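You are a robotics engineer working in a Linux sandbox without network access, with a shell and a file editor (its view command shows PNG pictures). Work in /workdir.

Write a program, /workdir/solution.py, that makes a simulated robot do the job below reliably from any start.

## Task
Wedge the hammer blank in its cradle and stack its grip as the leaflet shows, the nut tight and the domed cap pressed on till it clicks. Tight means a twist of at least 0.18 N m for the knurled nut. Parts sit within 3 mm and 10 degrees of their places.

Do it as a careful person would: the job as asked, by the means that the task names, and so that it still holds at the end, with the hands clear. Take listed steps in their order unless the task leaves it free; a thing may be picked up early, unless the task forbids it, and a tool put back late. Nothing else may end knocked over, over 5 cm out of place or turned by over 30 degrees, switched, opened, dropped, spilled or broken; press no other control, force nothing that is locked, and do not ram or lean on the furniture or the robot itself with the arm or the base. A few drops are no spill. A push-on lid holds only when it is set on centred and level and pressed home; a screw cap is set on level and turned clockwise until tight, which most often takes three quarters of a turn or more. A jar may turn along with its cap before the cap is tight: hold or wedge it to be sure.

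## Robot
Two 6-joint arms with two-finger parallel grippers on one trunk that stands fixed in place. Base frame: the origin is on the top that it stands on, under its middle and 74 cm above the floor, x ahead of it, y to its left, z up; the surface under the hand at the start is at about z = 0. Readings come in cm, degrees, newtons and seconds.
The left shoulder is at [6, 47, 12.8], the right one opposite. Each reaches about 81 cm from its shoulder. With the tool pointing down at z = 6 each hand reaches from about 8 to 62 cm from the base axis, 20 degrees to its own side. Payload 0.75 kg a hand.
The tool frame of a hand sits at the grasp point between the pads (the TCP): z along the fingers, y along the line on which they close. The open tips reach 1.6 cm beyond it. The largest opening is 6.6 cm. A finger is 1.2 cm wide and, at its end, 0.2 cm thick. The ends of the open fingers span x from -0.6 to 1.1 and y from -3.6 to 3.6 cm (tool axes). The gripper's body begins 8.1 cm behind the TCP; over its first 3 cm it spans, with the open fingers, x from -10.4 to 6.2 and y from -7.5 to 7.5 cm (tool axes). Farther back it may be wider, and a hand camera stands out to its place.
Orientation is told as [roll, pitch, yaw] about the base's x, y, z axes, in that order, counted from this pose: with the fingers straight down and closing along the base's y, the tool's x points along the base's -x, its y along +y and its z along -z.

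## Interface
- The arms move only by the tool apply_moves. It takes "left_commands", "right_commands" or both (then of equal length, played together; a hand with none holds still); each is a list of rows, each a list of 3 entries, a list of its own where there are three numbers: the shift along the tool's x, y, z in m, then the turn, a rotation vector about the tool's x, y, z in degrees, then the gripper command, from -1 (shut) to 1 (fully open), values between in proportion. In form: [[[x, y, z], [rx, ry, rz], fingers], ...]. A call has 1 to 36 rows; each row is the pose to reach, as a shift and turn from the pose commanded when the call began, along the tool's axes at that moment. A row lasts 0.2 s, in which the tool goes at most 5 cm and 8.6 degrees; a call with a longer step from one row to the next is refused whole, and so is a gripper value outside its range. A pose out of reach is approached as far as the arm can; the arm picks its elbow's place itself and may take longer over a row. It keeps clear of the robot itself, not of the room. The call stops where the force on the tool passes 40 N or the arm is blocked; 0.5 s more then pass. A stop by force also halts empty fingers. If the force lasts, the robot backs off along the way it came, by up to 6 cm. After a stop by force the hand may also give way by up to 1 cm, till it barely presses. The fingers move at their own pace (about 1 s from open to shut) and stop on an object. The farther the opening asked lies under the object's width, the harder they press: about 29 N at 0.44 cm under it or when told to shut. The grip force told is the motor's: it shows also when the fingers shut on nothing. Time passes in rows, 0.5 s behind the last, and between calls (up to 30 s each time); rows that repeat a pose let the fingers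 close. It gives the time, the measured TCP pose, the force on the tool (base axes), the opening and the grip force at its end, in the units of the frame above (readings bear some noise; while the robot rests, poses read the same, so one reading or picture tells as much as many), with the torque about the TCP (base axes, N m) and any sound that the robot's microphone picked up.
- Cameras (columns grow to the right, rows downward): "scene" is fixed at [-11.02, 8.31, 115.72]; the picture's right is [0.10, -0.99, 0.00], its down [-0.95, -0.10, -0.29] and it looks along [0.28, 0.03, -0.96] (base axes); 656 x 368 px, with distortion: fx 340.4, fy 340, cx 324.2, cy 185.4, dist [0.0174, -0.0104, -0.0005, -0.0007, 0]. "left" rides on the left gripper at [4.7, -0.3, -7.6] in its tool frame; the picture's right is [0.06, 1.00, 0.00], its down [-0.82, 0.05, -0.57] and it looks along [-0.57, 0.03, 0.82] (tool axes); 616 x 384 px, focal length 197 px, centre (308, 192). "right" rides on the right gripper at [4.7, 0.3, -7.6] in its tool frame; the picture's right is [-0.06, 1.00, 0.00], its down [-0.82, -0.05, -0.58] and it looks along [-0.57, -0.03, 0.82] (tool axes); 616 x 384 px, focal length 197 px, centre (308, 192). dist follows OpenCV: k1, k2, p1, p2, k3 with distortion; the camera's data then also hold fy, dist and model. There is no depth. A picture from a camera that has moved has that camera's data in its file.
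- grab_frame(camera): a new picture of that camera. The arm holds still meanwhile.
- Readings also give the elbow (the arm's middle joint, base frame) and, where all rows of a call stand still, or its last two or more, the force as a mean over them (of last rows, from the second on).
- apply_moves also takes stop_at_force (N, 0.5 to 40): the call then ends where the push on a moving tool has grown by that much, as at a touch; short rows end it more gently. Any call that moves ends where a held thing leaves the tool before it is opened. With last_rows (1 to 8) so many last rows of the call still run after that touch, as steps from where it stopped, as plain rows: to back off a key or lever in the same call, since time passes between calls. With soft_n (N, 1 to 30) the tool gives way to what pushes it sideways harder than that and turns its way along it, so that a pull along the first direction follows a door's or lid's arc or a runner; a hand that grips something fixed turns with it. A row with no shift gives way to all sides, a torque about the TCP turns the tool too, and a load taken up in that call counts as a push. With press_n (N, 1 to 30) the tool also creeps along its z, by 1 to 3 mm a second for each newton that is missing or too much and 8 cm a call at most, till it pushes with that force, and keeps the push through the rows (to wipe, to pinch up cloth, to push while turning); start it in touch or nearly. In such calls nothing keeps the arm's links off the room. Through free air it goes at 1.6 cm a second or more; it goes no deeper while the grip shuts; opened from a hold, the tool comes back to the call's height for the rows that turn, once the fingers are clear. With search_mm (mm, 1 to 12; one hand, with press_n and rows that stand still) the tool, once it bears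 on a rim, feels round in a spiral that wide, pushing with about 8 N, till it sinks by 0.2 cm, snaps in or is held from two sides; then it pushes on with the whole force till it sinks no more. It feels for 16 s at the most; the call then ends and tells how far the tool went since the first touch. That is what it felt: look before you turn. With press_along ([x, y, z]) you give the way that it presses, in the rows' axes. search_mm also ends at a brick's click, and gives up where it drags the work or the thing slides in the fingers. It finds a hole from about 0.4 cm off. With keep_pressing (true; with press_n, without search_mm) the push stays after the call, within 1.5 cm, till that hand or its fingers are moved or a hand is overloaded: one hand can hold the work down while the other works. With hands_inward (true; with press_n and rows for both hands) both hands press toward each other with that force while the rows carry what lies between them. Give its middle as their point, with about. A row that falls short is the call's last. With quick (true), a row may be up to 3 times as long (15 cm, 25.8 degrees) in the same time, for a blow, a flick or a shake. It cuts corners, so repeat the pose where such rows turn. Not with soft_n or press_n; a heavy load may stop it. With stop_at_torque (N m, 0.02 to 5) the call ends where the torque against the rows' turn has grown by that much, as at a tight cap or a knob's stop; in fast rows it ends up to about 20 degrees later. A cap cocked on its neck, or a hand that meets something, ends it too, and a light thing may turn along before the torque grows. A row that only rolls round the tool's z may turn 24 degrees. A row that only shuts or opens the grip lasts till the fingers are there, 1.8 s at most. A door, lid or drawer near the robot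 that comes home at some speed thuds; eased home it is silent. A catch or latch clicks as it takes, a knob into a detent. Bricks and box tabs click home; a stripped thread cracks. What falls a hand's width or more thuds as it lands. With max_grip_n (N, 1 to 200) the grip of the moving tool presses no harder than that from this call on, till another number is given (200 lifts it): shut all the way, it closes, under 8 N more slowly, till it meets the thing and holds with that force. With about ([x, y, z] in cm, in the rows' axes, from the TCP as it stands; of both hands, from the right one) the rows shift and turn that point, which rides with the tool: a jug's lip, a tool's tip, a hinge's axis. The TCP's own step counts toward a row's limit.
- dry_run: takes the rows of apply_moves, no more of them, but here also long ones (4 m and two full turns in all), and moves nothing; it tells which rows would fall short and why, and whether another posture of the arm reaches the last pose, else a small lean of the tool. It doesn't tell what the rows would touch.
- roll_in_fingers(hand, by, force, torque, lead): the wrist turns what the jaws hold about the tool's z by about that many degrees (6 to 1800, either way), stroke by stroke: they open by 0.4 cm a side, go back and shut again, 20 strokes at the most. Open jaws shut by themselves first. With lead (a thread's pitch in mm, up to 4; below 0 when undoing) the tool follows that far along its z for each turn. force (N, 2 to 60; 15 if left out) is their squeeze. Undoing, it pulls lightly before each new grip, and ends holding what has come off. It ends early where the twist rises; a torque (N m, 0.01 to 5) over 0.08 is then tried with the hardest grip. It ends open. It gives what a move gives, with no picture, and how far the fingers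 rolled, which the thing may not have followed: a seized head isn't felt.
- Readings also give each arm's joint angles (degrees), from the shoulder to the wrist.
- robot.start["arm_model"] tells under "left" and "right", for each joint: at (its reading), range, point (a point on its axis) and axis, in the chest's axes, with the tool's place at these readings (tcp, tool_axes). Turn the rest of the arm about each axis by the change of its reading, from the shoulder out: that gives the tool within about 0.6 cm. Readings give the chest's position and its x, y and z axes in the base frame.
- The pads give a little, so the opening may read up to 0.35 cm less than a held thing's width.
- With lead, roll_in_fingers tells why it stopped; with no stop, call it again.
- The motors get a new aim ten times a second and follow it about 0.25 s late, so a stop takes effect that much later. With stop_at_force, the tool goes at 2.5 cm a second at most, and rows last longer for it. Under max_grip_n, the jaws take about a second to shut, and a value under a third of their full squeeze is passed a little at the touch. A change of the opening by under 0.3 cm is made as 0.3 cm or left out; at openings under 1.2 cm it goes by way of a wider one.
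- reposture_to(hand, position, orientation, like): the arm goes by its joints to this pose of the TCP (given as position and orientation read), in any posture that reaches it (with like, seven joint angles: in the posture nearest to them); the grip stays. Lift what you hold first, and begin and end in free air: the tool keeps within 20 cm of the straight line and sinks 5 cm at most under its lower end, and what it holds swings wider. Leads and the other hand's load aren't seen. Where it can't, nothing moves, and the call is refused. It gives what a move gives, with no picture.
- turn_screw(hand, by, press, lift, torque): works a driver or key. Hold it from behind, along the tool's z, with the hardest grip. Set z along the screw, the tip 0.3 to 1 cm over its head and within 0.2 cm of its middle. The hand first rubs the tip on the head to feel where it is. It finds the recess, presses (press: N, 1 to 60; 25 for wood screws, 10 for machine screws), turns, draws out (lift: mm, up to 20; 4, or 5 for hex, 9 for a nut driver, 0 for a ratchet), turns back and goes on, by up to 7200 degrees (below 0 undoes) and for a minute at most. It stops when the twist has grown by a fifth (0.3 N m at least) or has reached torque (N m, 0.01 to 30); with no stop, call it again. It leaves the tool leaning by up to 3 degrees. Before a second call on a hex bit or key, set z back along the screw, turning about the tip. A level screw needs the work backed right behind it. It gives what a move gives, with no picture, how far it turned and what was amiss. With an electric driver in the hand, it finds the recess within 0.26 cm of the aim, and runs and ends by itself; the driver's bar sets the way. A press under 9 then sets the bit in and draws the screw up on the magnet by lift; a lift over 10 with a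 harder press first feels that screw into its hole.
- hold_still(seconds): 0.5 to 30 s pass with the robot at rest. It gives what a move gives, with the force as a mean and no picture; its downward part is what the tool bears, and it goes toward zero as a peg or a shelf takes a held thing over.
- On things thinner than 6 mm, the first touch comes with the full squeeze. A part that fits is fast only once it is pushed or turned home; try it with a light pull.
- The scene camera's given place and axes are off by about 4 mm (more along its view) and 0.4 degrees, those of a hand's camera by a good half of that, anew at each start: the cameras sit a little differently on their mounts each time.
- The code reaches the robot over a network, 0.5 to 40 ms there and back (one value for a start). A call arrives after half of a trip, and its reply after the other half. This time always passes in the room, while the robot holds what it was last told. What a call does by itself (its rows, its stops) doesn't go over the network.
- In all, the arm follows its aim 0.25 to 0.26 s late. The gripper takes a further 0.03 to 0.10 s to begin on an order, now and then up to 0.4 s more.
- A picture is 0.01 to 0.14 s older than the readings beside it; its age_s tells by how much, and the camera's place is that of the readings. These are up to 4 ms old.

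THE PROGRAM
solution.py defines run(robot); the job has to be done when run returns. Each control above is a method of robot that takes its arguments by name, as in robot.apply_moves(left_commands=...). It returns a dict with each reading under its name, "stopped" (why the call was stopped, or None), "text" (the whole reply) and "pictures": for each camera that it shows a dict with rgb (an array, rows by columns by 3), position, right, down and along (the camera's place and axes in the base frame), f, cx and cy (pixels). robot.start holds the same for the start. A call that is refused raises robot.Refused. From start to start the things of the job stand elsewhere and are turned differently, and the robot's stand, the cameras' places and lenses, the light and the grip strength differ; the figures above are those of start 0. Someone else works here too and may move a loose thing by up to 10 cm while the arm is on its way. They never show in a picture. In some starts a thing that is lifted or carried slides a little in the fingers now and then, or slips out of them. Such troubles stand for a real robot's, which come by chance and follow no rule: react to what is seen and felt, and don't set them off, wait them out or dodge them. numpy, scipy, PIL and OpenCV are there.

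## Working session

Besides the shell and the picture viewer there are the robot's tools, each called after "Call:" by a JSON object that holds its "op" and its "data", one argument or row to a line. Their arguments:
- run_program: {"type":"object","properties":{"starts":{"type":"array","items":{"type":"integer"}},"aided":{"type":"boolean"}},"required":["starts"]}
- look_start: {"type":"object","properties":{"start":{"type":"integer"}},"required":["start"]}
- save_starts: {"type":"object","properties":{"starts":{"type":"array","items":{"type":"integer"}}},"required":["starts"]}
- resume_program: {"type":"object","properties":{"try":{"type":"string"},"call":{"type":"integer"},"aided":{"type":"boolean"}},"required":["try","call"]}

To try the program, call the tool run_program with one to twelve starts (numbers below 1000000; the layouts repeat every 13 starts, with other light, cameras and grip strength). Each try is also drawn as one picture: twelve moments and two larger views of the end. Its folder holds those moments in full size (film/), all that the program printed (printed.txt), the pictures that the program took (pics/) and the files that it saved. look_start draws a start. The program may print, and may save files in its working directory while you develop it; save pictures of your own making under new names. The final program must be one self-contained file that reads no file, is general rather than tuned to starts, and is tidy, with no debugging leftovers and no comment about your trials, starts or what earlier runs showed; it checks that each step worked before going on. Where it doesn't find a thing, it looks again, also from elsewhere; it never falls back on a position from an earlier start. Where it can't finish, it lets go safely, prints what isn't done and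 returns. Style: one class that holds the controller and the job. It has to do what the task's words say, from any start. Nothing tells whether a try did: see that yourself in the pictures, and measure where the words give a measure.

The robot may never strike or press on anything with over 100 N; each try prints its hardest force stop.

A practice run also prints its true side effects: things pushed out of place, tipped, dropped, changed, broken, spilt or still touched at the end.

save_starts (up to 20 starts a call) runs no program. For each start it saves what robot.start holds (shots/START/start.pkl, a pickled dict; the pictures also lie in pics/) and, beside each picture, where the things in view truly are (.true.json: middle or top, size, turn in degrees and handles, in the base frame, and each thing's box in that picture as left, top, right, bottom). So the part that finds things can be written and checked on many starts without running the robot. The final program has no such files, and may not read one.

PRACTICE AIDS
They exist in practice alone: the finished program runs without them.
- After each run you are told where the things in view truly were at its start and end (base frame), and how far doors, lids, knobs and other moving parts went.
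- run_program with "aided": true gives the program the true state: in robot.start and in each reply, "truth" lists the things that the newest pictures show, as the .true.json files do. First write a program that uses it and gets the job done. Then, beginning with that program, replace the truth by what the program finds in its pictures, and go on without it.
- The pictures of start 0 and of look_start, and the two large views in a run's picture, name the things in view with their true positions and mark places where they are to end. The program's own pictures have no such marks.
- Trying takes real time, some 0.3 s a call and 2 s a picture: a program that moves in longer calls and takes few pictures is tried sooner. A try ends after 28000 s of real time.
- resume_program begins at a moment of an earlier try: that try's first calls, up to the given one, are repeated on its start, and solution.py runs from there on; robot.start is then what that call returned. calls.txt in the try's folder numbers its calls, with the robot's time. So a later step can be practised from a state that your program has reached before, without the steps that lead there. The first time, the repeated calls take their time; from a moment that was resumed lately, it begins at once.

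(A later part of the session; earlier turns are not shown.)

```bash
cd /workdir && cat dev/src/g_handle.py
```

```text
    # ------------------------------------------------------------ taking and setting down

    def check(self, hand, thing, base=None):
        """Take a picture and correct the filter by what it shows near by.

        Tell the view, and whether it shows the thing as expected, and its counterpart too where that is not hidden.
        """
        view = self.look(hand)
        found = self.follow(view, thing)
        if base is not None and len(self.visible_edges(view, base, self.seen_pose(view, base))[0]) >= 20:
            found &= self.follow(view, base)
        eye = self.camera(view)[:3, 3]
        for other in self.things:
            loose = other.kind in self.todo and other.holder is None and not other.placed
            if other not in (thing, base) and (other.kind == "cradle" or loose and np.linalg.norm(other.pose[:3, 3] - eye) < 25):
                self.observe(view, other, 0.6)
        return view, found

    def recognise(self, view, thing):
        """Whether a close view bears out what kind of small part a thing is, and which way up it lies."""
        self.things.remove(thing)
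        merits, _ = self.rate([view], apply(thing.pose, thing.model.middle) * (1, 1, 0))
        own = self.appraise(view, thing.kind, thing.pose, askew(0.07, 1))[0]
        self.things.append(thing)
        self.note("recognise", thing.kind, own, merits)
        return own > max(merits[KINDS.index(kind)] for kind in self.todo if kind != "blank") - 1.5

    def approach(self, thing, trip):
        """Bring the hand to its grasp, looking twice on the last stretch."""
        hand, grasp = trip.hand, trip.grasp
        self.put(thing, trip.start, lying(0.3, 5) if upright(trip.start) else askew(0.25, 4))
        self.pass_through(hand, trip.way)
        for left in (1.4, 0):
            view, found = self.check(hand, thing)
            if not found or left and thing.kind in KINDS and not self.recognise(view, thing):
                self.close_views.append(view)
                raise Setback(f"the {thing.kind} is not where it was")
            goal = backed(thing.pose @ grasp.pose, left)
            self.slide(hand, goal)
            if self.tool(hand)[2, 3] > goal[2, 3] + 0.5 and not left:
                self.slide(hand, backed(goal, 3))
                raise Setback(f"the fingers met something beside the {thing.kind}")
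            self.settle(hand, goal, (0.15, 0.15, 0.3 if left else 0.06), tries=2)
        self.close_views = []

    def drag(self, thing, trip):
        """Press the fingertips lightly into a ring's hole and draw it along."""
        pressed = raised(thing.pose @ trip.grasp.pose, -0.85)
        self.slide(trip.hand, *[pressed] * 5, shifted(pressed, trip.end[:3, 3] - trip.start[:3, 3]), stride=0.4, free=False)
        self.put(thing, trip.end, lying(1, 30))
        self.slide(trip.hand, backed(self.tool(trip.hand), 3))
        raise Setback(f"the {thing.kind} had to be drawn clear first")

    def take(self, thing, trip):
        """Close the fingers on a thing and lift it."""
        hand, grasp = trip.hand, trip.grasp
        self.set_jaws(hand, 0)
        self.note("width", thing.kind, self.opening(hand), grasp.width)
        if not (SHAPES[thing.kind].size[1] if thing.kind in GRIP else grasp.width) - 0.45 < self.opening(hand) < grasp.width + 0.25:
            self.set_jaws(hand, grasp.opening)
            raise Setback(f"the fingers did not close on the {thing.kind}")
        inside, thing.lay = inverse(self.tool(hand)) @ thing.pose, thing.pose
        pinched = apply(inside @ grasp.pose, PAD)
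        self.put(thing, shifted(inside, (0, -pinched[1], 0)), doubt(0.2, 0.1, 0.15, 2, 3, 3), hand)
        self.slide(hand, raised(backed(self.tool(hand), 3), 0.7))
        if not self.check(hand, thing)[1]:
            raise Setback(f"the {thing.kind} is not in the fingers")

    def make_way(self, hand):
        """Send the other arm home."""
        other = HANDS[hand == "left"]
        if np.linalg.norm(self.tool(other)[:3, 3] - HOME[other][:3, 3]) > 3:
            self.travel(other, HOME[other])

    def carrying(self, thing, T):
        """The tool pose that gives a held thing a pose."""
        return T @ inverse(thing.pose)

    def let_go(self, thing, T, spread, placed=True):
        hand, thing.placed = thing.holder, placed
        self.put(thing, T, spread)
        self.set_jaws(hand, self.opening(hand) + 0.15 + release(thing.kind))

    def set_down(self, thing, T):
        """Set a held thing on the bench."""
        hand = thing.holder
        self.travel(hand, self.carrying(thing, raised(T, 3)))
        self.check(hand, thing)
        if self.slide(hand, self.carrying(thing, raised(T, 0.5)), stride=0.5, stop_at_force=TOUCH):
            self.slide(hand, self.carrying(thing, raised(T, -0.05)), stride=0.3, free=False, stop_at_force=TOUCH)
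        now = self.where(thing)
        self.let_go(thing, *((level(now), lying(0.3, 4)) if upright(T) else (now, askew(0.3, 6))), placed=False)
        thing.rested, self.threaded = True, False
        self.slide(hand, raised(self.tool(hand), 6.5 if thing.kind == "blank" else 3.5))

    def place_aside(self, thing):
        """A pose in which a held thing can be set on the bench: upright, or else as or where it lay."""
        hand, spots = thing.holder, self.free_spots(thing)
        spots = spots[np.argsort(np.linalg.norm(spots - (20, 20 * SIDE[hand], 0), axis=1))][:20]
        for rest in (np.eye(4), to_origin(thing.kind, thing.lay) @ thing.lay):
            ends = [pose(spot, yaw=yaw * DEG) @ rest for spot, yaw in product(spots, range(0, 360, 30))]
            ends = [T for T in ends if self.bench_room(thing, apply(T, thing.model.cloud)).min() > 1]
            if upright(rest) == upright(thing.lay):
                ends.append(thing.lay)
            strains = [self.strain(hand, self.carrying(thing, raised(T, 0.2)), 3.5, self.opening(hand) + 0.7) for T in ends]
            if np.isfinite(min(strains, default=np.inf)):
                return ends[np.argmin(strains)]
        raise Setback(f"there is no place to set the {thing.kind} down")

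    def empty_hand(self, hand):
        """Set aside what the hand still holds, and open it."""
        thing = self.held(hand)
        if thing is not None:
            self.set_jaws(hand, 0)
        if thing is not None and self.opening(hand) < 0.3:
            self.forget(thing)
        elif thing is not None:
            self.withdraw(hand)
            self.check(hand, thing)
            self.set_down(thing, self.place_aside(thing))
        if self.jaws[hand] == 0 and self.opening(hand) > 0.3:
            self.set_jaws(hand, self.opening(hand) + 0.85)
```

```bash
cd /workdir && cat dev/src/a_geometry.py
```

```text
"""Wedge the hammer blank in its cradle, stack its grip, tighten the nut and press the cap on.

Lengths are in cm and angles in radians unless said otherwise; poses are 4 x 4 matrices.
Every picture refines one Kalman filter that holds the errors of both arms and the poses of the things.
"""
import re
from collections import Counter
from functools import cache, partial
from heapq import merge
from itertools import product
from types import SimpleNamespace

import cv2
import numpy as np
from scipy.optimize import linear_sum_assignment
from scipy.sparse.csgraph import dijkstra
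from scipy.spatial.transform import Rotation

DEG = np.pi / 180
HANDS = ("left", "right")
SIDE = {"left": 1, "right": -1}


# ---------------------------------------------------------------- poses

def pose(place=(0, 0, 0), turn=None, yaw=0.0):
    T = np.eye(4)
    T[:3, :3] = about_z(yaw) if turn is None else turn
    T[:3, 3] = place
    return T


def about_z(angle):
    c, s, o = np.cos(angle), np.sin(angle), np.zeros(np.shape(angle))
    return np.stack([c, -s, o, s, c, o, o, o, o + 1], -1).reshape(o.shape + (3, 3))


def about_y(angle):
    c, s, o = np.cos(angle), np.sin(angle), np.zeros(np.shape(angle))
    return np.stack([c, o, s, o, o + 1, o, -s, o, c], -1).reshape(o.shape + (3, 3))


def inverse(T):
    return pose(-T[:3, :3].T @ T[:3, 3], T[:3, :3].T)


def apply(T, points):
    """Points carried by a pose, or by each of a stack of poses."""
    return np.asarray(points) @ np.swapaxes(T[..., :3, :3], -1, -2) + (T[:3, 3] if T.ndim == 2 else T[:, None, :3, 3])


def nudge(x):
    """The pose of a shift and a rotation vector."""
    return pose(x[:3], cv2.Rodrigues(np.array(x[3:], float))[0])


def offset(A, B):
    """The shift and rotation vector that lead from pose A to pose B, in the axes of A."""
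    T = inverse(A) @ B
    return np.r_[T[:3, 3], Rotation.from_matrix(T[:3, :3]).as_rotvec()]


def carried_over(T):
    """The matrix that turns a small nudge of a frame into that of a pose which rides with it."""
    back = T[:3, :3].T
    return np.block([[back, back @ np.cross(T[:3, 3], np.eye(3))], [np.zeros((3, 3)), back]])


def shifted(T, shift):
    return pose(T[:3, 3] + shift, T[:3, :3])


def raised(T, height):
    return shifted(T, (0, 0, height))


def backed(T, distance):
    """A tool pose drawn back along its fingers."""
    return T @ pose((0, 0, -distance))


def between(A, B, share):
    step = offset(A, B)
    return A @ nudge(step * share)


def heading(T):
    return np.arctan2(T[1, 0], T[0, 0])


def aim(place, yaw, tilt=0.0):
    """A tool pose: fingers down and tilted toward yaw, the camera behind them (degrees)."""
    return pose(place, about_z(yaw * DEG) @ about_y(np.pi - tilt * DEG))


# ---------------------------------------------------------------- arms

SHOULDER = {hand: np.array([6, 47 * SIDE[hand], 12.8]) for hand in HANDS}
UPPER_ARM, ELBOW_CRANK, FOREARM, WRIST_TO_TCP = 30.0, 5.95, 30.0, 20.0
LOWEST, HIGHEST = np.array([[-150, -70, 24, -160, 12, -168], [150, 66, 159, 160, 120, 168]]) * DEG
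SAG = np.array([0, -0.63, -0.55, 0, 0, 0]) * DEG                    # how far a joint's aim leads it at rest,
PLAY = np.array([0.32, 0.37, 0.55, 0.19, 0.18, 0.41]) * DEG         # and how much farther before it moves


def joint_slack(joints):
    """How far each joint is from the nearer end of its range."""
    return np.minimum(joints - LOWEST, HIGHEST - joints)


def cramp(slack):
    """How awkward a posture is whose joints have so much slack."""
    return (np.clip(1 - slack / (20 * DEG), 0, None) ** 2).sum(-1)


def forward(hand, joints):
    """Tool pose and the corners of the arm (crank, elbow, wrist) for one posture or a stack of them."""
    q = np.moveaxis(np.asarray(joints), -1, 0)
    R = about_z(q[0]) @ about_y(q[1])
    crank = SHOULDER[hand] + UPPER_ARM * R[..., 2]
    elbow = crank + ELBOW_CRANK * R[..., 0]
    R = R @ about_y(q[2])
    wrist = elbow + FOREARM * R[..., 2]
    R = R @ about_z(q[3]) @ about_y(q[4]) @ about_z(q[5])
    T = np.zeros(R.shape[:-2] + (4, 4))
    T[..., :3, :3], T[..., :3, 3], T[..., 3, 3] = R, wrist + WRIST_TO_TCP * R[..., 2], 1
    return T, (crank, elbow, wrist)


def backward(hand, T):
    """The elbow-up posture that reaches a tool pose; a pose out of reach gives a straight elbow."""
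    x, y, z = T[:3, 3] - WRIST_TO_TCP * T[:3, 2] - SHOULDER[hand]
    upper, crank = np.hypot(UPPER_ARM, ELBOW_CRANK), np.arctan2(ELBOW_CRANK, UPPER_ARM)
    bend = np.arccos(np.clip((x * x + y * y + z * z - upper ** 2 - FOREARM ** 2) / (2 * upper * FOREARM), -1, 1))
    waist = np.arctan2(y, x)
    shoulder = np.arctan2(np.hypot(x, y), z) - np.arctan2(FOREARM * np.sin(bend), upper + FOREARM * np.cos(bend)) - crank
    M = (about_z(waist) @ about_y(shoulder + bend + crank)).T @ T[:3, :3]
    return np.array([waist, shoulder, bend + crank, np.arctan2(M[1, 2], M[0, 2]),
                     np.arccos(np.clip(M[2, 2], -1, 1)), np.arctan2(M[2, 1], -M[2, 0])])


# ---------------------------------------------------------------- shapes

def box(x0, x1, y0, y1, z):
    return np.array([[x1, y0, z], [x1, y1, z], [x0, y1, z], [x0, y0, z]], float)


def rectangle(length, width, z):
    return box(-length / 2, length / 2, -width / 2, width / 2, z)


def bevelled(length, width, bevel, z):
    a, b = length / 2, width / 2
    half = np.array([[a, bevel - b], [a, b - bevel], [a - bevel, b], [bevel - a, b]])
    return np.c_[np.r_[half, -half], np.full(8, z)]


def oval(length, width, z, corners=32):
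    t = np.arange(corners) * 2 * np.pi / corners
    return np.c_[length / 2 * np.cos(t), width / 2 * np.sin(t), np.full(corners, z)]


def solid(low, high, smooth=False, hide=""):
    """The convex body between two outlines.

    An edge is its two ends, the normals of its two faces, and whether it shows only as a silhouette;
    hide names the edges that never show: those of the low or the high outline, or the side ones.
    """
    low2, high2 = np.roll(low, -1, 0), np.roll(high, -1, 0)
    end = np.cross(low[1] - low[0], low[2] - low[1])
    normals = np.r_[np.cross(low2 + high2 - low - high, high + high2 - low - low2), [end, end]]
    on_face, corners = np.r_[low, low[:1], high[:1]], np.r_[low, high]
    normals *= (np.sign(((on_face - corners.mean(0)) * normals).sum(1)) / np.linalg.norm(normals, axis=1))[:, None]
    sides, zero = normals[:-2], np.zeros((len(low), 1))
    edges = {"low": np.c_[low, low2, sides, zero + normals[-2], zero],
             "high": np.c_[high, high2, sides, zero + normals[-1], zero],
             "side": np.c_[low, high, sides, np.roll(sides, 1, 0), zero + smooth]}
    return SimpleNamespace(normals=normals, depths=(normals * on_face).sum(1), corners=corners,
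                           frame=np.concatenate(list(edges.values())),
                           edges=[rows for name, rows in edges.items() if name not in hide])


def along_edges(edges, counts):
    """Evenly spread points on edges, and the direction of the edge at each."""
    index = np.repeat(np.arange(len(edges)), counts)
    share = (np.arange(len(index)) - np.repeat(np.cumsum(counts) - counts, counts) + 0.5) / counts[index]
    step = edges[index, 3:6] - edges[index, :3]
    return edges[index, :3] + step * share[:, None], step


def shape(*solids, lines=(), spacing=0.6):
    """A thing made of convex bodies, with lines on its level faces and a cloud of points for clearance checks."""
    edges = [rows for part in solids for rows in part.edges]
    edges += [np.c_[line[:-1], line[1:], np.tile([0, 0, 1, 0, 0, 1, 0], (len(line) - 1, 1))] for line in lines]
    frame = np.concatenate([part.frame for part in solids])
    counts = np.floor(np.linalg.norm(frame[:, 3:6] - frame[:, :3], axis=1) / spacing).astype(int)
    corners = np.concatenate([part.corners for part in solids])
    cloud = np.r_[corners, along_edges(frame, counts)[0]]
    cloud = cloud[np.sort(np.unique(np.round(cloud / spacing * 1.3), axis=0, return_index=True)[1])]
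    middle = (corners.min(0) + corners.max(0)) / 2
    return SimpleNamespace(solids=solids, edges=np.concatenate(edges), corners=corners, cloud=cloud, middle=middle,
                           size=np.ptp(corners, axis=0), radius=np.linalg.norm(corners - middle, axis=1).max())


def loop(outline):
    return np.r_[outline, outline[:1]]


def disc(kind, z=0.0, hide=""):
    length, width, height = RINGS[kind]
    return solid(oval(length, width, z), oval(length, width, z + height), True, hide)


def ring(kind):
    return shape(disc(kind), lines=[loop(rectangle(1.2, 0.7, RINGS[kind][2]))])


def stack_height(stack):
    """The height on the blank of the top of a stack of rings."""
    return SHOULDER_Z + sum(RINGS[kind][2] for kind in stack)


def head_section(x, side):
    return bevelled(side, side, 0.4, x)[:, ::-1] + (0, 0, 1.3)


def card(width):
    """A standing card, with its origin in the middle of its front foot and x toward its back."""
    return shape(solid(box(0, 19.3, -width / 2, width / 2, 0), box(9.5, 9.8, -width / 2, width / 2, 26.5)), spacing=1.2)


def cradle():
    """The bolted block, with its origin under the pocket and y toward the wedge's notch."""
    top = RIM_Z
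    pocket = [(4.33, -1.38), (4.33, 1.38), (1.88, 1.38), (1.88, 2.95), (-1.88, 2.95), (-1.88, 1.38), (-4.33, 1.38), (-4.33, -1.38)]
    tab = np.array([[6.18, -1.22, 0.1], [8.43, -1.22, 0.1], [8.43, 1.22, 0.1], [6.18, 1.22, 0.1]])
    strap = solid(rectangle(16.86, 2.44, 0), rectangle(16.86, 2.44, 0.1), hide="low high side")
    return shape(solid(box(-6.18, 6.18, -2.97, 4.58, 0), box(-6.18, 6.18, -2.97, 4.58, top)), strap,
                 lines=[loop(np.c_[pocket, np.full(8, top)]), tab, tab * [-1, 1, 1]])


def blank(stack=()):
    """The blank as it stands on its head, with some rings on its tang."""
    rings = [disc(kind, stack_height(stack[:k]), "low" * (k > 0) + "high" * (kind in stack[k + 1:k + 2])) for k, kind in enumerate(stack)]
    return shape(solid(head_section(-4, 2.6), head_section(4, 2.6), hide="low high"), *rings,
                 *(solid(head_section(4 * end, 2.6), head_section(4.25 * end, 2.2), hide="low") for end in (-1, 1)),
                 solid(rectangle(2.15, 1.38, 2.6), rectangle(1.68, 1.25, 4.05), hide="high"),
                 solid(rectangle(1.68, 1.25, 4.05), rectangle(2.0, 1.25, SHOULDER_Z), hide="low"),
                 solid(bevelled(1.1, 0.6, 0.1, SHOULDER_Z), bevelled(1.1, 0.6, 0.1, TANG_Z), True, hide="high"),
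                 solid(bevelled(1.1, 0.6, 0.1, TANG_Z), bevelled(0.6, 0.6, 0.15, TANG_Z + 0.5), True, hide="low high"),
                 solid(oval(0.6, 0.6, TANG_Z + 0.5, 12), oval(0.6, 0.6, STUD_Z - 0.2, 12), True, hide="low high"),
                 solid(oval(0.6, 0.6, STUD_Z - 0.2, 12), oval(0.4, 0.4, STUD_Z, 12), True, hide="low"))


FLOOR_Z, RIM_Z, NOTCH_Y = 0.8, 2.77, 2.12            # in the cradle: the pocket's floor and rim, the middle of the wedge
SHOULDER_Z, TANG_Z, STUD_Z = 5.5, 15.8, 18.85        # on the blank: the grip's seat, the flat tang's end, the stud's tip
RINGS = {"guard": (4.0, 3.0, 0.8), "horn": (3.2, 2.6, 1.0), "fiber": (3.2, 2.6, 0.8), "leather": (3.45, 2.73, 1.1),
         "bone": (3.6, 2.95, 1.2), "pommel": (4.0, 3.2, 1.0), "nut": (2.55, 2.55, 1.2)}
SHAPES = {
    "cradle": cradle(),
    "blank": blank(),
    "leaflet": card(42),
    "chart": card(20),
    "wedge": shape(solid(rectangle(3.6, 1.4, 0.3), rectangle(3.6, 1.6, 4.6), hide="low"),
                   solid(rectangle(3.3, 1.1, 0), rectangle(3.6, 1.4, 0.3), hide="high side")),
    "wedge ends": shape(solid(rectangle(3.3, 1.1, 0), rectangle(3.5, 1.3, 0.2), True, hide="low high"),
                        solid(rectangle(3.6, 1.6, 4.35), rectangle(3.6, 1.6, 4.55), True, hide="low high")),
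    **{kind: ring(kind) for kind in RINGS},
    "nut": shape(solid(oval(2.56, 2.56, 0.05), oval(2.56, 2.56, 1.15), True), lines=[loop(oval(0.68, 0.68, 1.2, 16))]),
    "cap": shape(solid(oval(1.6, 1.6, 0, 20), oval(1.6, 1.6, 1.0, 20), True, hide="high"),
                 solid(oval(1.6, 1.6, 1.0, 20), oval(0.68, 0.68, 1.6, 20), True, hide="low")),
}
GRIP = ("guard", "horn", "fiber", "leather", "leather", "bone", "leather", "leather", "fiber", "horn", "pommel")
SMALL_PARTS = ("wedge", *GRIP, "nut", "cap")
KINDS = tuple(dict.fromkeys(SMALL_PARTS))
ROUND = ("nut", "cap")
CARDS = ("leaflet", "chart")

# The robot's own fixed parts: the camera post between the arms and the foot of each arm.
STAND = [solid(oval(10.6, 10.6, 0, 12), oval(10.6, 10.6, 6.3, 12)), solid(oval(6.8, 6.8, 6.3, 12), oval(6.8, 6.8, 10.8, 12)),
         solid(oval(4.8, 4.8, 10, 8) - (0.5, 0, 0), oval(4.8, 4.8, 30, 8) - (6.9, 0, 0)),
         *(solid(oval(20.4, 20.4, 0, 12) + (*place[:2], 0), oval(20.4, 20.4, 2.5, 12) + (*place[:2], 0)) for place in SHOULDER.values())]

OPEN = 6.6
PAD = np.array([0.3, 0, 1.1])           # the middle of the pads' last centimetre, in the tool frame


def fingers(opening):
    """The two fingers in the tool frame."""
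    def section(side, x0, x1, y0, y1, z):
        return box(x0, x1, *sorted(side * (opening / 2 + np.array([y0, y1]))), z)
    parts = []
    for side in (-1, 1):
        parts += [solid(section(side, -0.15, 0.85, 0, 0.23, 1.6), section(side, -2.7, 2.3, 0.4, 2.9, -5.6)),
                  solid(section(side, 1.0, 2.5, 0.4, 2.3, -4.2), section(side, -2.2, 3.1, 0.4, 2.7, -5.1)),
                  solid(section(side, -2.5, 3.1, 0.4, 2.7, -5.1), section(side, -2.5, 3.1, 0.4, 2.7, -8.1))]
    return parts


def open_jaws():
    """The straight edges that a hand's camera sees of its open fingers, in the tool frame."""
    ends = np.array([[(-0.33, 0.04, 1.03), (-2.62, 0.68, -5.25)], [(0.83, 0.23, 1.56), (1.85, 2.43, -3.53)],
                     [(-0.06, 0.75, -5.59), (-1.57, 0.73, -5.6)], [(0, 0, 1.6), (0.75, 0, 1.6)]]) + (0, OPEN / 2, 0)
    edges = np.c_[np.r_[ends, ends * (1, -1, 1)].reshape(8, 6), np.tile([0, 0, -1, 0, 0, -1, 0], (8, 1))]
    return SimpleNamespace(solids=(), edges=edges, middle=np.zeros(3), size=np.full(3, 12.0), radius=0)


def block(x0, x1, half, z0, z1):
    return solid(box(x0, x1, -half, half, z0), box(x0, x1, -half, half, z1))


# The gripper behind its fingers: the rail, the housing, the camera and the motor.
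BODY = shape(block(-2.5, 3.1, 7.5, -8.1, -11), block(-10.4, 0, 2.3, -8.5, -12.5), block(0, 6.2, 1.5, -7.4, -10.5),
             block(-3.5, 3.5, 3.5, -10.5, -17), spacing=1.3)
FINGER = shape(*fingers(0)[3:], spacing=0.7)
SHAPES["jaws"] = open_jaws()


def depth_in(parts, points):
    """How far points lie outside the nearest of some convex bodies; below zero inside."""
    return np.min([(points @ part.normals.T - part.depths).max(-1) for part in parts], axis=0)


def from_post(points):
    """How far points lie from the camera post."""
    x, y, z = np.moveaxis(points, -1, 0)
    return np.min([np.maximum(np.hypot(x, y) - 5.1, z - 6.3), np.maximum(np.hypot(x, y) - 3.1, z - 10.5),
                   np.hypot(x + 0.5 + np.clip(z - 10, 0, 40) * 0.32, y) - 2.2], axis=0)


def from_own_arm(hand, postures, points):
    """How far points that ride with the tool lie from what the robot keeps them off by its readings: post, base and upper arm."""
    T, (crank, _, _) = forward(hand, postures)
    points = apply(T, points)
    around, upper = points - SHOULDER[hand], (crank - SHOULDER[hand])[:, None] / UPPER_ARM
    radius, z = np.hypot(around[..., 0], around[..., 1]), points[..., 2]
    along = np.clip((around * upper).sum(2, keepdims=True), 0, UPPER_ARM)
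    return np.min([from_post(points), np.maximum(radius - 11.6, abs(z - 6) - 3), np.maximum(radius - 6.5, z - 16),
                   np.linalg.norm(around - along * upper, axis=2) - 4.8], axis=0)


def hidden(parts, eye, points, grow=-0.03):
    """Whether convex bodies stand between an eye and each of the points."""
    out = np.zeros(len(points), bool)
    for part in parts:
        near = points @ part.normals.T - part.depths - grow
        far = eye @ part.normals.T - part.depths - grow
        cross = near / np.where(near == far, 1e-9, near - far)
        enters = np.where((near > 0) & (far <= 0), cross, 0).max(1)
        leaves = np.where((near <= 0) & (far > 0), cross, 1).min(1)
        out |= (enters < leaves) & ~((near > 0) & (far > 0)).any(1)
    return out


# ---------------------------------------------------------------- grasps

DROP_Z = STUD_Z - 7.8                   # as low as the gripper's body lets it bring a ring; it slides the rest
THREAD, PITCH = 0.6, 0.1                # how far the nut runs on its thread, and how far in a turn
STROKE = 155                            # how far the wrist rolls to either side, in degrees
LEAN = 0.5                              # how far the tip of the seated blank may seem off its place
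DRAG = 7                                # how far a part is drawn out of a tight corner
PEEK = np.array([1.8, 0, 0])            # how far beyond the stud a thing waits, so that the camera sees both


def release(kind):
    """How much wider than a thing the fingers open to let it go; there is little room beside the wedge."""
    return 0.4 if kind == "wedge" else 0.7


def flipped(kind, T):
    """A part's pose turned end for end."""
    return T @ pose((0, 0, SHAPES[kind].size[2]), about_y(np.pi))


def same_poses(kind, T):
    """The poses that cannot be told from this one."""
    poses = [T @ pose(yaw=yaw * DEG) for yaw in range(0, 360, 15 if kind in ROUND else 180)]
    if kind in RINGS and abs(T[2, 2]) < 0.7:
        poses += [flipped(kind, same) for same in poses]
    return poses


def to_origin(kind, T):
    """The shift that brings a part in some pose to rest on the bench over the origin; for the blank, its head."""
    centre = (0, 0, 1.3) if kind == "blank" else SHAPES[kind].middle
    return pose(-np.r_[apply(T, centre)[:2], apply(T, SHAPES[kind].corners)[:, 2].min()])


def falls(kind):
    """The poses in which a part may come to rest at the origin after a fall: on a side, or propped on another part."""
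    sides = {"wedge": ((88.7, 0), (0, 90)), "blank": ((93, 0),)}.get(kind, ((90, 0),))
    poses = [nudge(np.r_[0, 0, 0, side, 0] * DEG) for side in sides]
    return [to_origin(kind, T) @ T for T in poses] + [pose((0, 0, 0.8))] * (kind in RINGS)


def upright(T):
    """Whether a pose stands on the bench the right way up."""
    return T[2, 2] > 0.999 and abs(T[2, 3]) < 0.1


@cache
def grasps(kind, use="fit"):
    """Ways to hold a thing, as tool poses in its frame: to "fit" it, to "stand" it on the bench,
    to "shift" it as it has fallen, or to "right" the blank in its cradle."""
    size, ways, loose = SHAPES[kind].size, [], use == "stand"

    def add(x, z, yaw, tilt, width, strain, rise):
        ways.append(SimpleNamespace(pose=aim((x, 0, z), yaw, tilt) @ pose(-PAD * (kind != "nut", 1, 1)), width=width,
                                    opening=width + 1.6, release=width + release(kind), strain=strain, rise=rise))

    if use == "shift":
        holds = {"blank": [(0, 3.6, 90, 1.85)], "wedge": [(0, 2.6, 90, 3.6), (0.9, 2.6, 0, 1.5)], "cap": [(0, 0.55, 0, 1.6)]}
        for (x, z, yaw, width), side, lean in product(holds.get(kind, []), (-1, 1), (-30, -15, 0, 15, 30)):
            add(-x * side, z, yaw, side * 90 + lean, width, abs(lean) / 50, 4)
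    elif use == "right":
        for yaw in range(0, 360, 30):
            add(0, STUD_Z - 0.05, yaw, 0, 1.6, 0, 3.5)
    elif kind == "blank":
        for tilt in (-15, 0, 15, 30):
            add(0, 13.8, 0, tilt, 0.58, abs(tilt) / 40, 6.5)
        for tilt in (-60, -55, -50) * loose:
            add(0, 4.1, 90, tilt, 1.8, 1.5, 4)
    elif kind == "wedge":
        for tilt in (-55, -50, -45, -40, -30, -15, 0, 15, 30, 40, 45, 50, 55, 60):
            add(0, 3.7, 90, tilt, 3.6, abs(tilt) / 150, 4)
            for x in (0, 1.2, 1.5):
                add(-x * np.sign(tilt), 3.7, 0, tilt, 1.56, 0.6 + abs(tilt) / 150 + x / 10, 4)
    else:
        tilts = (-45, -35, -25, -12, 0, 12, 25, 35, 45, 55) if loose else {"nut": (0,), "cap": (0, 10, 20)}.get(kind, (-20, -10, 0, 10, 20, 30))
        for tilt, yaw in product(tilts, range(-75, 91, 15) if loose and kind not in ROUND else (0,)):
            z = 0.15 + 0.5 * np.cos(tilt * DEG) + 0.5 * abs(np.sin(tilt * DEG))
            width = np.hypot(size[0] * np.sin(yaw * DEG), size[1] * np.cos(yaw * DEG))
            skew = (size[0] ** 2 - size[1] ** 2) * abs(np.sin(2 * yaw * DEG)) / (4 * width)    # of the contacts; more squeezes an oval out
            if skew < 0.35:
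                add(0, z, yaw, tilt, width, abs(tilt - (0 if kind in ROUND else 12)) / 50 + min(abs(yaw), 120 - abs(yaw)) / 100, 3.5)
    return ways


def hooks(ring):
    """Ways to set a corner of the shut fingertips on top of a ring's middle, as tool poses in its frame."""
    ways, (_, width, height) = [], ring.model.size
    top = apply(ring.pose, ring.model.middle) + (0, 0, min(width, height / max(abs(ring.pose[2, 2]), 0.1)) / 2)
    for yaw, tilt, roll in product(range(0, 360, 15), (15, 30, 45), range(0, 360, 45)):
        T = aim((0, 0, 0), yaw, tilt) @ pose(yaw=roll * DEG)
        tip = apply(T, box(-0.15, 0.85, -0.2, 0.2, 1.6))
        lowest = tip[tip[:, 2] < tip[:, 2].min() + 0.01].mean(0)
        ways.append(SimpleNamespace(pose=inverse(ring.pose) @ shifted(T, top - lowest), opening=0, strain=abs(tilt - 25) / 50, rise=3.5))
    return ways
```

```bash
cd /workdir && cat dev/src/d_finding.py dev/src/f_plan.py
```

```text
    # ------------------------------------------------------------ finding things

    def bench_map(self, view):
        """The view laid out on the bench: where it is tinted, darkened, lit or wood-red against the bare bench near by."""
        camera = self.camera(view)
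        inside = apply(inverse(camera).astype(np.float32), np.dstack([MAP_X, MAP_Y, np.full_like(MAP_X, 0.5)]))
        where, reach = project(view.lens.astype(np.float32), inside), np.linalg.norm(inside, axis=2)
        sight = ((inside[..., 2] > 2) & (reach < 2.2 * camera[2, 3]) & ON_BENCH) * (30 / reach) ** 2
        bench = SimpleNamespace(view=view, where=np.clip(where, -1, 2000).round().astype(np.int16), sight=sight.astype(np.float16))
        tone = tones(view, where)
        shown = self.map_weight(bench) > 0
        usual = np.percentile(tone[shown & (MAP_X < 32)][:, 0], 35)
        bare = (shown & (abs(tone[..., 0] - usual) < 0.12)).astype(np.float32)
        small = cv2.resize(np.dstack([tone * bare[..., None], bare]), None, fx=0.25, fy=0.25, interpolation=cv2.INTER_AREA)
        small = cv2.GaussianBlur(small, (0, 0), 3.5) + 1e-3 * small.mean((0, 1)) / small[..., 3].mean()
        tint, _, light = np.moveaxis(tone - cv2.resize(small[..., :3] / small[..., 3:], MAP_SHAPE[::-1]), 2, 0)
        marks = [(tint - 0.08) / 0.12, (-light - 0.1) / 0.3, (light - 0.1) / 0.2, (tint - 0.15) / 0.15]
        bench.marks = (255 * np.clip(marks, 0, 1)).astype(np.uint8)
        return bench

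    def map_weight(self, bench):
        """How well a view shows each cell of the bench: not at all where the robot or a known thing is in the way."""
        view = bench.view
        to_camera = inverse(self.camera(view))
        bodies = [(inverse(self.camera_on_tool(view.hand)), view.fingers), (to_camera, STAND)]
        bodies += [(to_camera @ self.where(thing), thing.model.solids) for thing in self.things]
        clear = np.zeros(view.image.shape[:2], np.uint8)
        clear[2:-2, 2:-2] = 1
        for seen, parts in bodies:
            for part in parts:
                points = apply(seen, np.r_[part.corners, along_edges(part.frame, np.full(len(part.frame), 6))[0]])
                if (points[:, 2] > 1).any():
                    cv2.fillConvexPoly(clear, cv2.convexHull(project(view.lens, points[points[:, 2] > 1]).astype(np.int32)), 0)
        return (pixels(cv2.erode(clear, np.ones((7, 7))), bench.where) > 0) * bench.sight.astype(np.float32)

    def merged(self, maps):
        """How surely each cell of the bench is tinted, darkened or lit by something not known yet, and each map's weight."""
        weights = np.array([self.map_weight(bench) for bench in maps])
        marks = sum(bench.marks[:3] * weight for bench, weight in zip(maps, weights)) / 255
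        return *marks / (weights.sum(0) + 0.02), weights

    def guess(self, view, kind, T, spread):
        """How well a kind of thing fits the picture near a pose, and the pose at which it does; the filter stays as it is."""
        camera = self.camera(view)
        found = self.fit(view, Thing(kind, T), inverse(camera) @ T, np.diag(spread ** 2))
        return (0, T) if found is None else (found.match, camera @ found.seen)

    def find_fingers(self, views):
        """Find how a camera sits on its hand by the open fingers, which alone stay sharp in the mean of its views."""
        view = SimpleNamespace(**dict(vars(views[0]), image=np.mean([view.image for view in views], axis=0), fingers=[]))
        jaws = self.add_thing("jaws", np.eye(4), np.zeros(6))
        jaws.holder = view.hand
        any(self.observe(view, jaws, least) for least in (0.85, 0.85, 0.8, 0.75, 0.7, 0.65, 0.6))
        self.forget(jaws)

    def find_cradle(self, view):
        """Find the cradle in a view of an arm that is not calibrated yet."""
        cradle, known, self.things = self.the("cradle"), self.things, []
        bench, camera = self.bench_map(view), self.camera(view)
        shown = self.map_weight(bench) > 0
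        wood, bare = bench.marks[3] / 255 * shown, (bench.marks[0] < 85) * shown
        merit, T = best_rectangle(wood, bare, 13.5, 8.2, (MAP_X < 32) & (abs(MAP_Y) < 25), np.arange(0, 180, 6) * DEG)
        T[:2, 3] += (camera[:2, 3] - T[:2, 3]) * 0.9 / camera[2, 3]
        spread = np.diag(doubt(0.5, 0.5, 0.8, 3, 3, 3) ** 2)
        fits = [self.fit(view, Thing("cradle", T), inverse(camera) @ T @ pose(yaw=yaw) @ pose((0, -0.8, 0)), spread)
                for yaw in (0, np.pi) * 4]
        self.things = known
        found = max((fit for fit in fits if fit), key=lambda fit: fit.match, default=None)
        if merit < 0.6 or found is None or found.match < 0.5:
            return False
        cradle = cradle or self.add_thing("cradle", level(camera @ found.seen), lying(4, 8))
        for _ in range(3):
            expected, slope, spread = self.expectation(view, cradle)
            self.correct(self.covariance @ slope.T @ np.linalg.solve(spread + found.spread, offset(expected, found.seen)))
        self.covariance -= self.covariance @ slope.T @ np.linalg.solve(spread + 4 * found.spread, slope @ self.covariance)
        return True

    def find_card(self, kind, maps):
        """Find a card by its front foot."""
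        tinted, _, _, weights = self.merged(maps)
        merit, T = best_rectangle(tinted, (1 - tinted) * (weights.sum(0) > 0), 6, SHAPES[kind].size[1], MAP_X > 20,
                                  np.arange(-45, 46, 1.5) * DEG, back=0)
        self.note("large", kind, merit, [])
        if merit > 0.6:
            self.add_thing(kind, T @ pose((-3, 0, 0)), lying(0.5, 2))

    def find_blank(self, maps):
        """Find the blank: in the cradle, or by its head on the bench, where after a setback it may lie on its side."""
        def fitted(view, T, wide):
            flat = doubt(wide, wide, 0.2, 0.6, 0.6, 2 + 2.5 * wide) if T[2, 2] > 0.9 else doubt(wide, 0.2, wide, 1.5, 2 + 2.5 * wide, 0.6)
            return self.guess(view, "blank", T, flat)

        def merit(T, views):
            return np.median([fitted(view, T, 0.4)[0] for view in views])

        views, seat = [bench.view for bench in maps], self.seat("blank")
        found = [(merit(seat, views), seat, views)]
        rests = [np.eye(4)] + [pose(yaw=yaw) @ fall for yaw in (0, np.pi) for fall in falls("blank") if self.setbacks]
        tinted, dark, _, weights = self.merged(maps)
        covered, allowed = tinted * (0.5 + 0.5 * dark), ON_BENCH
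        while len(found) < 5 and found[-1][0] < 0.6:
            _, start = best_rectangle(covered, (1 - covered) * (weights.sum(0) > 0), 8.5, 2.8, allowed, np.arange(0, 180, 5) * DEG)
            around = np.hypot(MAP_X - start[0, 3], MAP_Y - start[1, 3]) < 4
            views, allowed = self.best_views(maps, weights, around, 5), allowed & ~around
            poses = [level(fitted(view, start @ pose(yaw=yaw * DEG) @ rest, 0.8)[1] @ inverse(rest)) @ rest
                     for rest, yaw, view in product(rests, (0, -8, 8), views[:3])]
            found.append(best_of((merit(T, views), T, views) for T in poses))
        match, T, views = best_of(found)
        self.note("large", "blank", match, [f[0] for f in found])
        if match > 0.5:
            self.take_on("blank", T, views, T is seat)

    def find_lean(self, views):
        """Find out whether the seated blank has been pushed aslant."""
        base = self.the("blank")

        def fits(T, spread):
            found = ((view, self.fit(view, base, inverse(self.camera(view)) @ T, np.diag(spread ** 2))) for view in views)
            return [(fit.match * fit.count, self.camera(view) @ fit.seen) for view, fit in found if fit]

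        def merit(T):
            return sum(agreeing for agreeing, _ in fits(T, askew(0.05, 0.3)))

        wide = sorted(fits(base.pose, doubt(0.1, 0.1, 0.2, 3, 3, 1)), key=lambda fit: -fit[0])[:5]
        best, T = best_of([(1.1 * merit(base.pose), base.pose), *((merit(T), T) for _, T in wide)])
        self.note("lean", merit(base.pose), best, offset(base.pose, T) * [1, 1, 1, 57, 57, 57])
        if T is not base.pose:
            self.put(base, T, askew(0.1, 1))
            for view in views:
                self.observe(view, base, 0.55)

    def take_on(self, kind, T, views, placed):
        """Add a thing that was found in some views."""
        spread = lying(0.3, 2 if kind == "blank" else 10) if upright(T) else askew(0.2, 4)
        thing = self.add_thing(kind, T, doubt(0.07, 0.07, 0.2, 0.5, 0.5, 2) if placed else spread)
        thing.placed = placed
        for view in views:
            self.observe(view, thing, 0.55)

    @staticmethod
    def best_views(maps, weights, cells, count):
        sight = np.percentile(weights[:, cells], 25, axis=1) + 0.3 * weights[:, cells].mean(1)
        return [maps[k].view for k in np.argsort(-sight)[:count] if sight[k] >= 0.25 * sight.max()]

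    def appraise(self, view, kind, T, spread):
        """How well the edges and tones of a kind of small part suit the picture near a pose, and the pose at which they do."""
        match, T = self.guess(view, kind, T, spread)
        length, width, height = SHAPES[kind].size
        to_camera = inverse(self.camera(view))
        seen, foot = to_camera @ T, apply(T, SHAPES[kind].middle) * (1, 1, 0)
        outline = project(view.lens, apply(seen, SHAPES[kind].corners))
        outline = outline[cv2.convexHull(outline.astype(np.float32), returnPoints=False)[:, 0]]
        face, rim, around = (tones(view, where[None])[0] for where in (
            project(view.lens, apply(seen, oval(0.65 * length, 0.65 * width, (0.5 + 0.4 * T[2, 2]) * height, 16))),
            1.35 * outline - 0.35 * outline.mean(0), project(view.lens, apply(to_camera, foot + oval(length + 3, length + 3, 0, 24)))))
        face, around = np.median(face, 0), np.median(around, 0)
        spill = np.clip((rim[:, 0] - around[0] - 0.08) / 0.12, 0, 1).mean()
        ends = ends_agreement(view, seen) - ends_agreement(view, flipped(kind, seen)) if kind == "wedge" and T[2, 2] < 0.5 else 0
        return 10 * match + 3 * ends + tone_merit(kind, face - around) - 3 * spill, T

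    def rate_upright(self, views, place, kind):
        """How well a kind of small part that stands upright suits what the views show at a place, and its pose there."""
        turns = np.arange(0, 180, 30) * DEG
        if kind in ROUND:
            starts, spread = [pose(place + about_z(2 * turn) @ (0.5, 0, 0)) for turn in turns], 0.2
        else:
            starts, spread = [pose(place, yaw=turn) for turn in turns], 0.35
        T = level(best_of(self.appraise(views[0], kind, T, doubt(spread, spread, 0.08, 0.5, 0.5, 10)) for T in starts)[1])
        return np.mean([best_of(self.appraise(view, kind, T, doubt(wide, wide, 0.08, 0.5, 0.5, 6))
                                for wide in (0.07, 0.2))[0] for view in views]), T

    def rate_fallen(self, views, place, kind, fall):
        """The same for a part that has fallen; the views in turn refine the best poses that the first one gives."""
        def refined(T):
            for view in [*views[1:], views[0]]:
                T = best_of(self.appraise(view, kind, T, askew(wide, 20 * wide)) for wide in (0.1, 0.25))[1]
            sunk = max(-0.1 - apply(T, SHAPES[kind].corners)[:, 2].min(), 0)
            return np.mean([self.appraise(view, kind, T, askew(0.1, 1.5))[0] for view in views]) - 0.7 - 5 * sunk, T

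        spread = askew(0.35, 12 if fall[2, 2] > 0.9 else 6)
        guesses = [self.appraise(views[0], kind, pose(place, yaw=yaw * DEG) @ fall, spread) for yaw in range(0, 360, 15)]
        return best_of(refined(T) for _, T in sorted(guesses, key=lambda guess: -guess[0])[:4])

    def rate(self, views, place):
        """For each kind of small part, its merit and its pose at a place on the bench. The one in hand may have fallen."""
        rated = [self.rate_upright(views, place, kind) for kind in KINDS]
        if self.todo[0] in KINDS and self.setbacks:
            kind, k = self.todo[0], KINDS.index(self.todo[0])
            rated[k] = best_of([rated[k], *(self.rate_fallen(views, place, kind, fall) for fall in falls(kind))])
        return np.array([merit for merit, _ in rated]), [T for _, T in rated]

    def rate_seat(self, kind, maps):
        """How well the next part suits what the views show where it belongs, as when it slipped from the fingers there."""
        seat, merits = raised(self.seat(kind), THREAD / 2 * (kind == "nut")), []
        for bench in maps:
            if apply(inverse(self.camera(bench.view)), seat[:3, 3])[2] > 8:
                merits.append((self.appraise(bench.view, kind, seat, doubt(0.1, 0.1, 0.2, 0.5, 0.5, 4))[0], bench.view))
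        best = sorted(merits, key=lambda pair: -pair[0])[:4]
        self.note("seat", kind, np.array([merit for merit, _ in merits]))
        merit = np.mean([merit for merit, _ in best])
        return np.where(np.array(KINDS) == kind, merit, 0), [seat] * len(KINDS), [view for _, view in best]

    def find_small(self, maps):
        """Find small parts: round spots that stand out from the bench are shared out among the missing kinds."""
        wanted = [kind for kind in self.missing() if kind != "blank"]
        if not wanted:
            return
        tinted, dark, lit, weights = self.merged(maps)
        covers = (tinted, np.maximum(tinted, dark), np.maximum(tinted, lit))
        spots = np.max([spottiness(cover, size) for cover in covers for size in (0.8, 1.4)], axis=0) * (MAP_X < 42)
        seated = wanted[0] == self.todo[0]
        ratings = [self.rate_seat(wanted[0], maps)] if seated else []
        while spots.max() > 0.06 and len(ratings) < len(wanted) + 8:
            cell = np.unravel_index(spots.argmax(), MAP_SHAPE)
            place = np.array([MAP_X[cell], MAP_Y[cell], 0])
            around = np.hypot(MAP_X - place[0], MAP_Y - place[1]) < 2.9
            views = self.best_views(maps, weights, around, 3)
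            ratings.append((*self.rate(views, place), views))
            self.note("spot", place, spots[cell], len(views), ratings[-1][0])
            spots[around] = 0
        least = LEAST_MERIT - 0.5 * np.clip(self.setbacks - 1, 0, 3) * (np.array(wanted) == self.todo[0])
        table = [[merits[KINDS.index(kind)] for merits, _, _ in ratings] + [bar] * len(wanted) for kind, bar in zip(wanted, least)]
        for row, column in zip(*linear_sum_assignment(table, maximize=True)):
            if column < len(ratings):
                _, poses, views = ratings[column]
                self.take_on(wanted[row], poses[KINDS.index(wanted[row])], views, seated and column == 0)

    def survey(self):
        """Look the bench over and find the parts that are still to be fitted; look from elsewhere too if one is missing."""
        views = list(self.close_views)
        for hand in sorted(HANDS, key=lambda hand: SIDE[hand] * self.tool(hand)[1, 3]):
            self.withdraw(hand)
            self.travel(hand, HOME[hand])
            self.set_jaws(hand, OPEN)
            views.append(self.look(hand))
        for viewpoints in ROUNDS:
            for hand in HANDS[::-1]:
                for x, y, z, yaw, tilt in viewpoints:
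                    self.travel(hand, aim((x, y * SIDE[hand], z), yaw * SIDE[hand], tilt))
                    views.append(self.look(hand))
                    if hand in self.calibrated:
                        self.observe(views[-1], self.the("cradle"), 0.4)
                    elif self.find_cradle(views[-1]):
                        self.calibrated.add(hand)
                self.find_fingers(views[-len(viewpoints):])
                self.travel(hand, HOME[hand])
            if len(self.calibrated) == 2 and self.find_parts([self.bench_map(view) for view in views]):
                return
        if len(self.calibrated) < 2:
            raise Setback("the cradle was not found")

    def find_parts(self, maps):
        """Start afresh with all the parts that are not fitted yet; True if each was found."""
        for thing in [thing for thing in self.things if thing.kind in self.todo]:
            self.forget(thing)
        for kind in CARDS:
            if self.the(kind) is None:
                self.find_card(kind, maps)
        if "blank" in self.todo:
            self.find_blank(maps)
        else:
            self.find_lean([bench.view for bench in maps])
        for _ in range(2):
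            self.find_small(maps)
        self.note_found()
        return not self.missing()

    def missing(self):
        """The parts that are still to be fitted and have not been found."""
        return list((Counter(self.todo) - Counter(thing.kind for thing in self.things)).elements())

    # ------------------------------------------------------------ choosing hand and grasp

    def seat(self, kind):
        """Where the next part belongs."""
        if kind in ("blank", "wedge"):
            return self.the("cradle").pose @ pose((0, NOTCH_Y * (kind == "wedge"), FLOOR_Z))
        return self.the("blank").pose @ pose((0, 0, stack_height(self.stack)))

    def berths(self, thing):
        """Poses in which the thing's trip may end, and how far above them it has to come down from."""
        if thing.kind in ("blank", "wedge"):
            return same_poses(thing.kind, self.seat(thing.kind)), 3.5
        height = max(stack_height(self.stack), DROP_Z)
        return same_poses(thing.kind, self.the("blank").pose @ pose((0, 0, height))), STUD_Z + 1.5 - height

    def strain(self, hand, T, rise, opening, ignore=None, off=raised):
        """How awkward it is to come to a tool pose and go off again so far; infinite where it cannot be done."""
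        postures = np.array([self.posture(hand, off(T, distance)) for distance in np.linspace(0, rise, 4)])
        slack = joint_slack(postures).min(0)
        if slack.min() < 0 or abs(np.diff(postures, axis=0)).max() > 30 * DEG:
            return np.inf
        spare = self.room(hand, postures, opening, ignore=ignore, alone=True)
        squeeze = max(-spare.min(), 0.4 - spare[-1], 0)
        if squeeze > 0.5:
            return np.inf
        failures = sum(hand == other and abs(posture - postures[0]).max() < 8 * DEG for other, posture in self.tried)
        return cramp(slack) + 0.3 * np.clip(1 - spare.min() / 0.3, 0, 1) + 0.15 * (3 - spare[-1]) + 0.4 * failures + (squeeze > 0) + 8 * squeeze

    def take_strain(self, hand, thing, T, grasp):
        tool = T @ grasp.pose
        if tool[2, 2] > -0.4:
            return np.inf
        return self.strain(hand, tool, grasp.rise, grasp.opening, thing, backed) + grasp.opening * abs(tool[2, 1])

    def ways_to_take(self, thing, starts, choice):
        """Hands and grasps that can take the thing from where it lies, with their strain."""
        ways = []
        for hand, start, grasp in product(HANDS, starts, choice):
            strain = self.take_strain(hand, thing, start, grasp)
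            if np.isfinite(strain):
                ways.append(SimpleNamespace(hand=hand, grasp=grasp, start=start, strain=strain + grasp.strain))
        return sorted(ways, key=lambda way: way.strain)

    def ways_to_fit(self, thing):
        """Hands and grasps that can bring the thing to its berth, with their strain."""
        ways, (berths, rise) = [], self.berths(thing)
        for hand, berth in product(HANDS, berths):
            for grasp in grasps(thing.kind):
                strain = self.strain(hand, berth @ grasp.pose, rise, grasp.release, thing)
                if thing.kind == "wedge":
                    strain += 2 * ((berth @ grasp.pose)[:3, 2] @ self.the("cradle").pose[:3, 1] > 0.4)    # the tang between the fingers
                elif thing.kind != "blank" and np.isfinite(strain):
                    strain += self.strain(hand, raised(berth @ pose(PEEK), rise) @ grasp.pose, 0, grasp.width, thing)
                if np.isfinite(strain):
                    ways.append(SimpleNamespace(hand=hand, grasp=grasp, berth=berth, strain=strain + grasp.strain))
        return sorted(ways, key=lambda way: way.strain)

    def bench_room(self, thing, spots):
        """How far places on the bench are from its edges and from whatever else stands on it."""
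        room = np.min([depth_in(STAND, spots), spots[:, 0] + 6, 55 - abs(spots[:, 1])], axis=0)
        for other in self.things:
            if other is not thing and other.holder is None:
                room = np.minimum(room, depth_in(other.model.solids, apply(inverse(other.pose), spots)))
        return room

    def free_spots(self, thing):
        """Places on the bench where the thing can be set down with room for the fingers, nearest the cradle first."""
        spots = np.array(list(product(np.arange(4, 29, 3.0), np.arange(-33, 34, 3.0), [0.5])))
        spots = spots[(self.bench_room(thing, spots) > min(thing.model.size[0] / 2 + 2.5, 5.5)) & (np.hypot(spots[:, 0], spots[:, 1]) > 12)]
        return spots[np.argsort(np.linalg.norm(spots - self.the("cradle").pose[:3, 3], axis=1))] * [1, 1, 0]

    def direct_trips(self, thing, fits):
        """Trips to the berth with one grasp that suits both ends, the easiest first."""
        trips = []
        for way, start in product(fits[:60], same_poses(thing.kind, thing.pose)):
            strain = self.take_strain(way.hand, thing, start, way.grasp)
            turn = np.linalg.norm(np.subtract(*(self.posture(way.hand, T @ way.grasp.pose) for T in (start, way.berth))))
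            trips.append(SimpleNamespace(hand=way.hand, grasp=way.grasp, start=start, end=way.berth, goal="berth",
                                         strain=way.strain + strain + 0.1 * turn))
        return sorted((trip for trip in trips if np.isfinite(trip.strain)), key=lambda trip: trip.strain)

    def rests(self, thing, fits):
        """Upright poses on the bench from which one grasp suits the rest of the way, each after its strain."""
        rests = []
        for way, spot, turn in product(fits[:4], self.free_spots(thing)[::2][:40], (0, -30, 30)):
            rest = pose(spot, yaw=heading(way.berth) + turn * DEG)
            strain = way.strain + self.take_strain(way.hand, thing, rest, way.grasp)
            rests += [(strain, end) for end in same_poses(thing.kind, rest)[::6 if thing.kind in ROUND else 1]]
        return sorted(rests, key=lambda rest: rest[0])[:160]

    def detours(self, thing, takes, rests):
        """Trips to the best of some poses on the bench, the easiest to begin first."""
        for way in takes:
            strains = [strain + 0.3 * self.strain(way.hand, end @ way.grasp.pose, 4, way.grasp.release, thing) for strain, end in rests]
            if np.isfinite(min(strains, default=np.inf)):
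                yield SimpleNamespace(**vars(way), end=rests[np.argmin(strains)][1], goal="bench")

    def shifts(self, thing, rests):
        """Trips that leave a fallen thing on its side, but at a spot where it can be stood up."""
        kind, moves = thing.kind, []
        takes = self.ways_to_take(thing, same_poses(kind, thing.pose), grasps(kind, "shift"))[:12]
        lifts = [(hand, grasp) for hand, grasp in product(HANDS if takes else [], grasps(kind, "stand"))
                 if any(np.isfinite(self.strain(hand, end @ grasp.pose, 4, grasp.release, thing)) for _, end in rests[:40])]
        for spot, yaw in product(self.free_spots(thing)[::3][:12], range(0, 360, 30)):
            move = pose(spot, yaw=yaw * DEG) @ to_origin(kind, thing.pose)
            if self.bench_room(thing, apply(move @ thing.pose, thing.model.cloud)).min() < 1:
                continue
            ends = [end for end in same_poses(kind, move @ thing.pose) if abs(end[2, :2]).min() < 0.13]
            strains = [self.take_strain(hand, thing, end, grasp) for (hand, grasp), end in product(lifts, ends)]
            moves.append((min(strains, default=np.inf), move))
        moves = sorted(moves, key=lambda move: move[0])[:40]
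        for way in takes:
            yield from self.detours(thing, [way], [(strain, move @ way.start) for strain, move in moves])

    def drags(self, thing):
        """Trips on which the shut fingertips draw a ring a few centimetres to where it has more room."""
        ways, trips = self.ways_to_take(thing, [thing.pose], hooks(thing))[:40], []
        for shift in about_z(np.arange(0, 360, 20) * DEG)[..., 0]:
            room = self.bench_room(thing, thing.pose[:3, 3] * (1, 1, 0) + (0, 0, 0.5) + np.outer(np.arange(DRAG + 1), shift))
            end = shifted(thing.pose, DRAG * shift)
            gain = 0.4 * min(room[-1], 6) + 3 * abs(shift @ thing.pose[:3, 2]) - 0.06 * np.hypot(end[0, 3] - 18, max(abs(end[1, 3]) - 20, 0))
            for way in ways if room.min() > min(room[0], 2) - 0.15 and room[-1] > 2 else []:
                strain = self.strain(way.hand, way.start @ way.grasp.pose, DRAG, 0, thing, lambda T, far: shifted(T, far * shift))
                trips.append(SimpleNamespace(hand=way.hand, grasp=way.grasp, start=way.start, end=end, goal="room",
                                             strain=way.strain + strain - gain))
        return sorted((trip for trip in trips if np.isfinite(trip.strain)), key=lambda trip: trip.strain)

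    def trips(self, thing):
        """The trips that bring a thing on: to its berth if that is easy, else by way of the bench, else out of a tight corner."""
        fits = self.ways_to_fit(thing)
        direct = self.direct_trips(thing, fits)
        easy = sum(trip.strain < (6 if thing.rested else 3) for trip in direct)
        yield from direct[:easy][:12]
        takes = self.ways_to_take(thing, same_poses(thing.kind, thing.pose), grasps(thing.kind, "stand"))[:40]
        roomy, rests = sum(way.strain < 3 for way in takes), self.rests(thing, fits)
        yield from self.detours(thing, takes[:roomy], rests)
        if thing.kind not in RINGS and not upright(thing.pose) and not thing.rested:
            yield from self.shifts(thing, rests)
        drags = self.drags(thing)[:12] if thing.kind in RINGS else []
        yield from merge(drags, self.detours(thing, takes[roomy:], rests), key=lambda trip: trip.strain)
        yield from direct[easy:][:12]

    def plan_trip(self, thing):
        """The first of a thing's trips to whose beginning the hand has a way."""
        for trip in self.trips(thing):
            self.make_way(trip.hand)
            if self.jaws[trip.hand] != trip.grasp.opening:
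                self.set_jaws(trip.hand, trip.grasp.opening)
            trip.way = self.way_in(trip.hand, trip.start @ trip.grasp.pose, trip.grasp.rise)
            if trip.way:
                return trip
        raise Setback(f"no grasp brings the {thing.kind} to its place")
```

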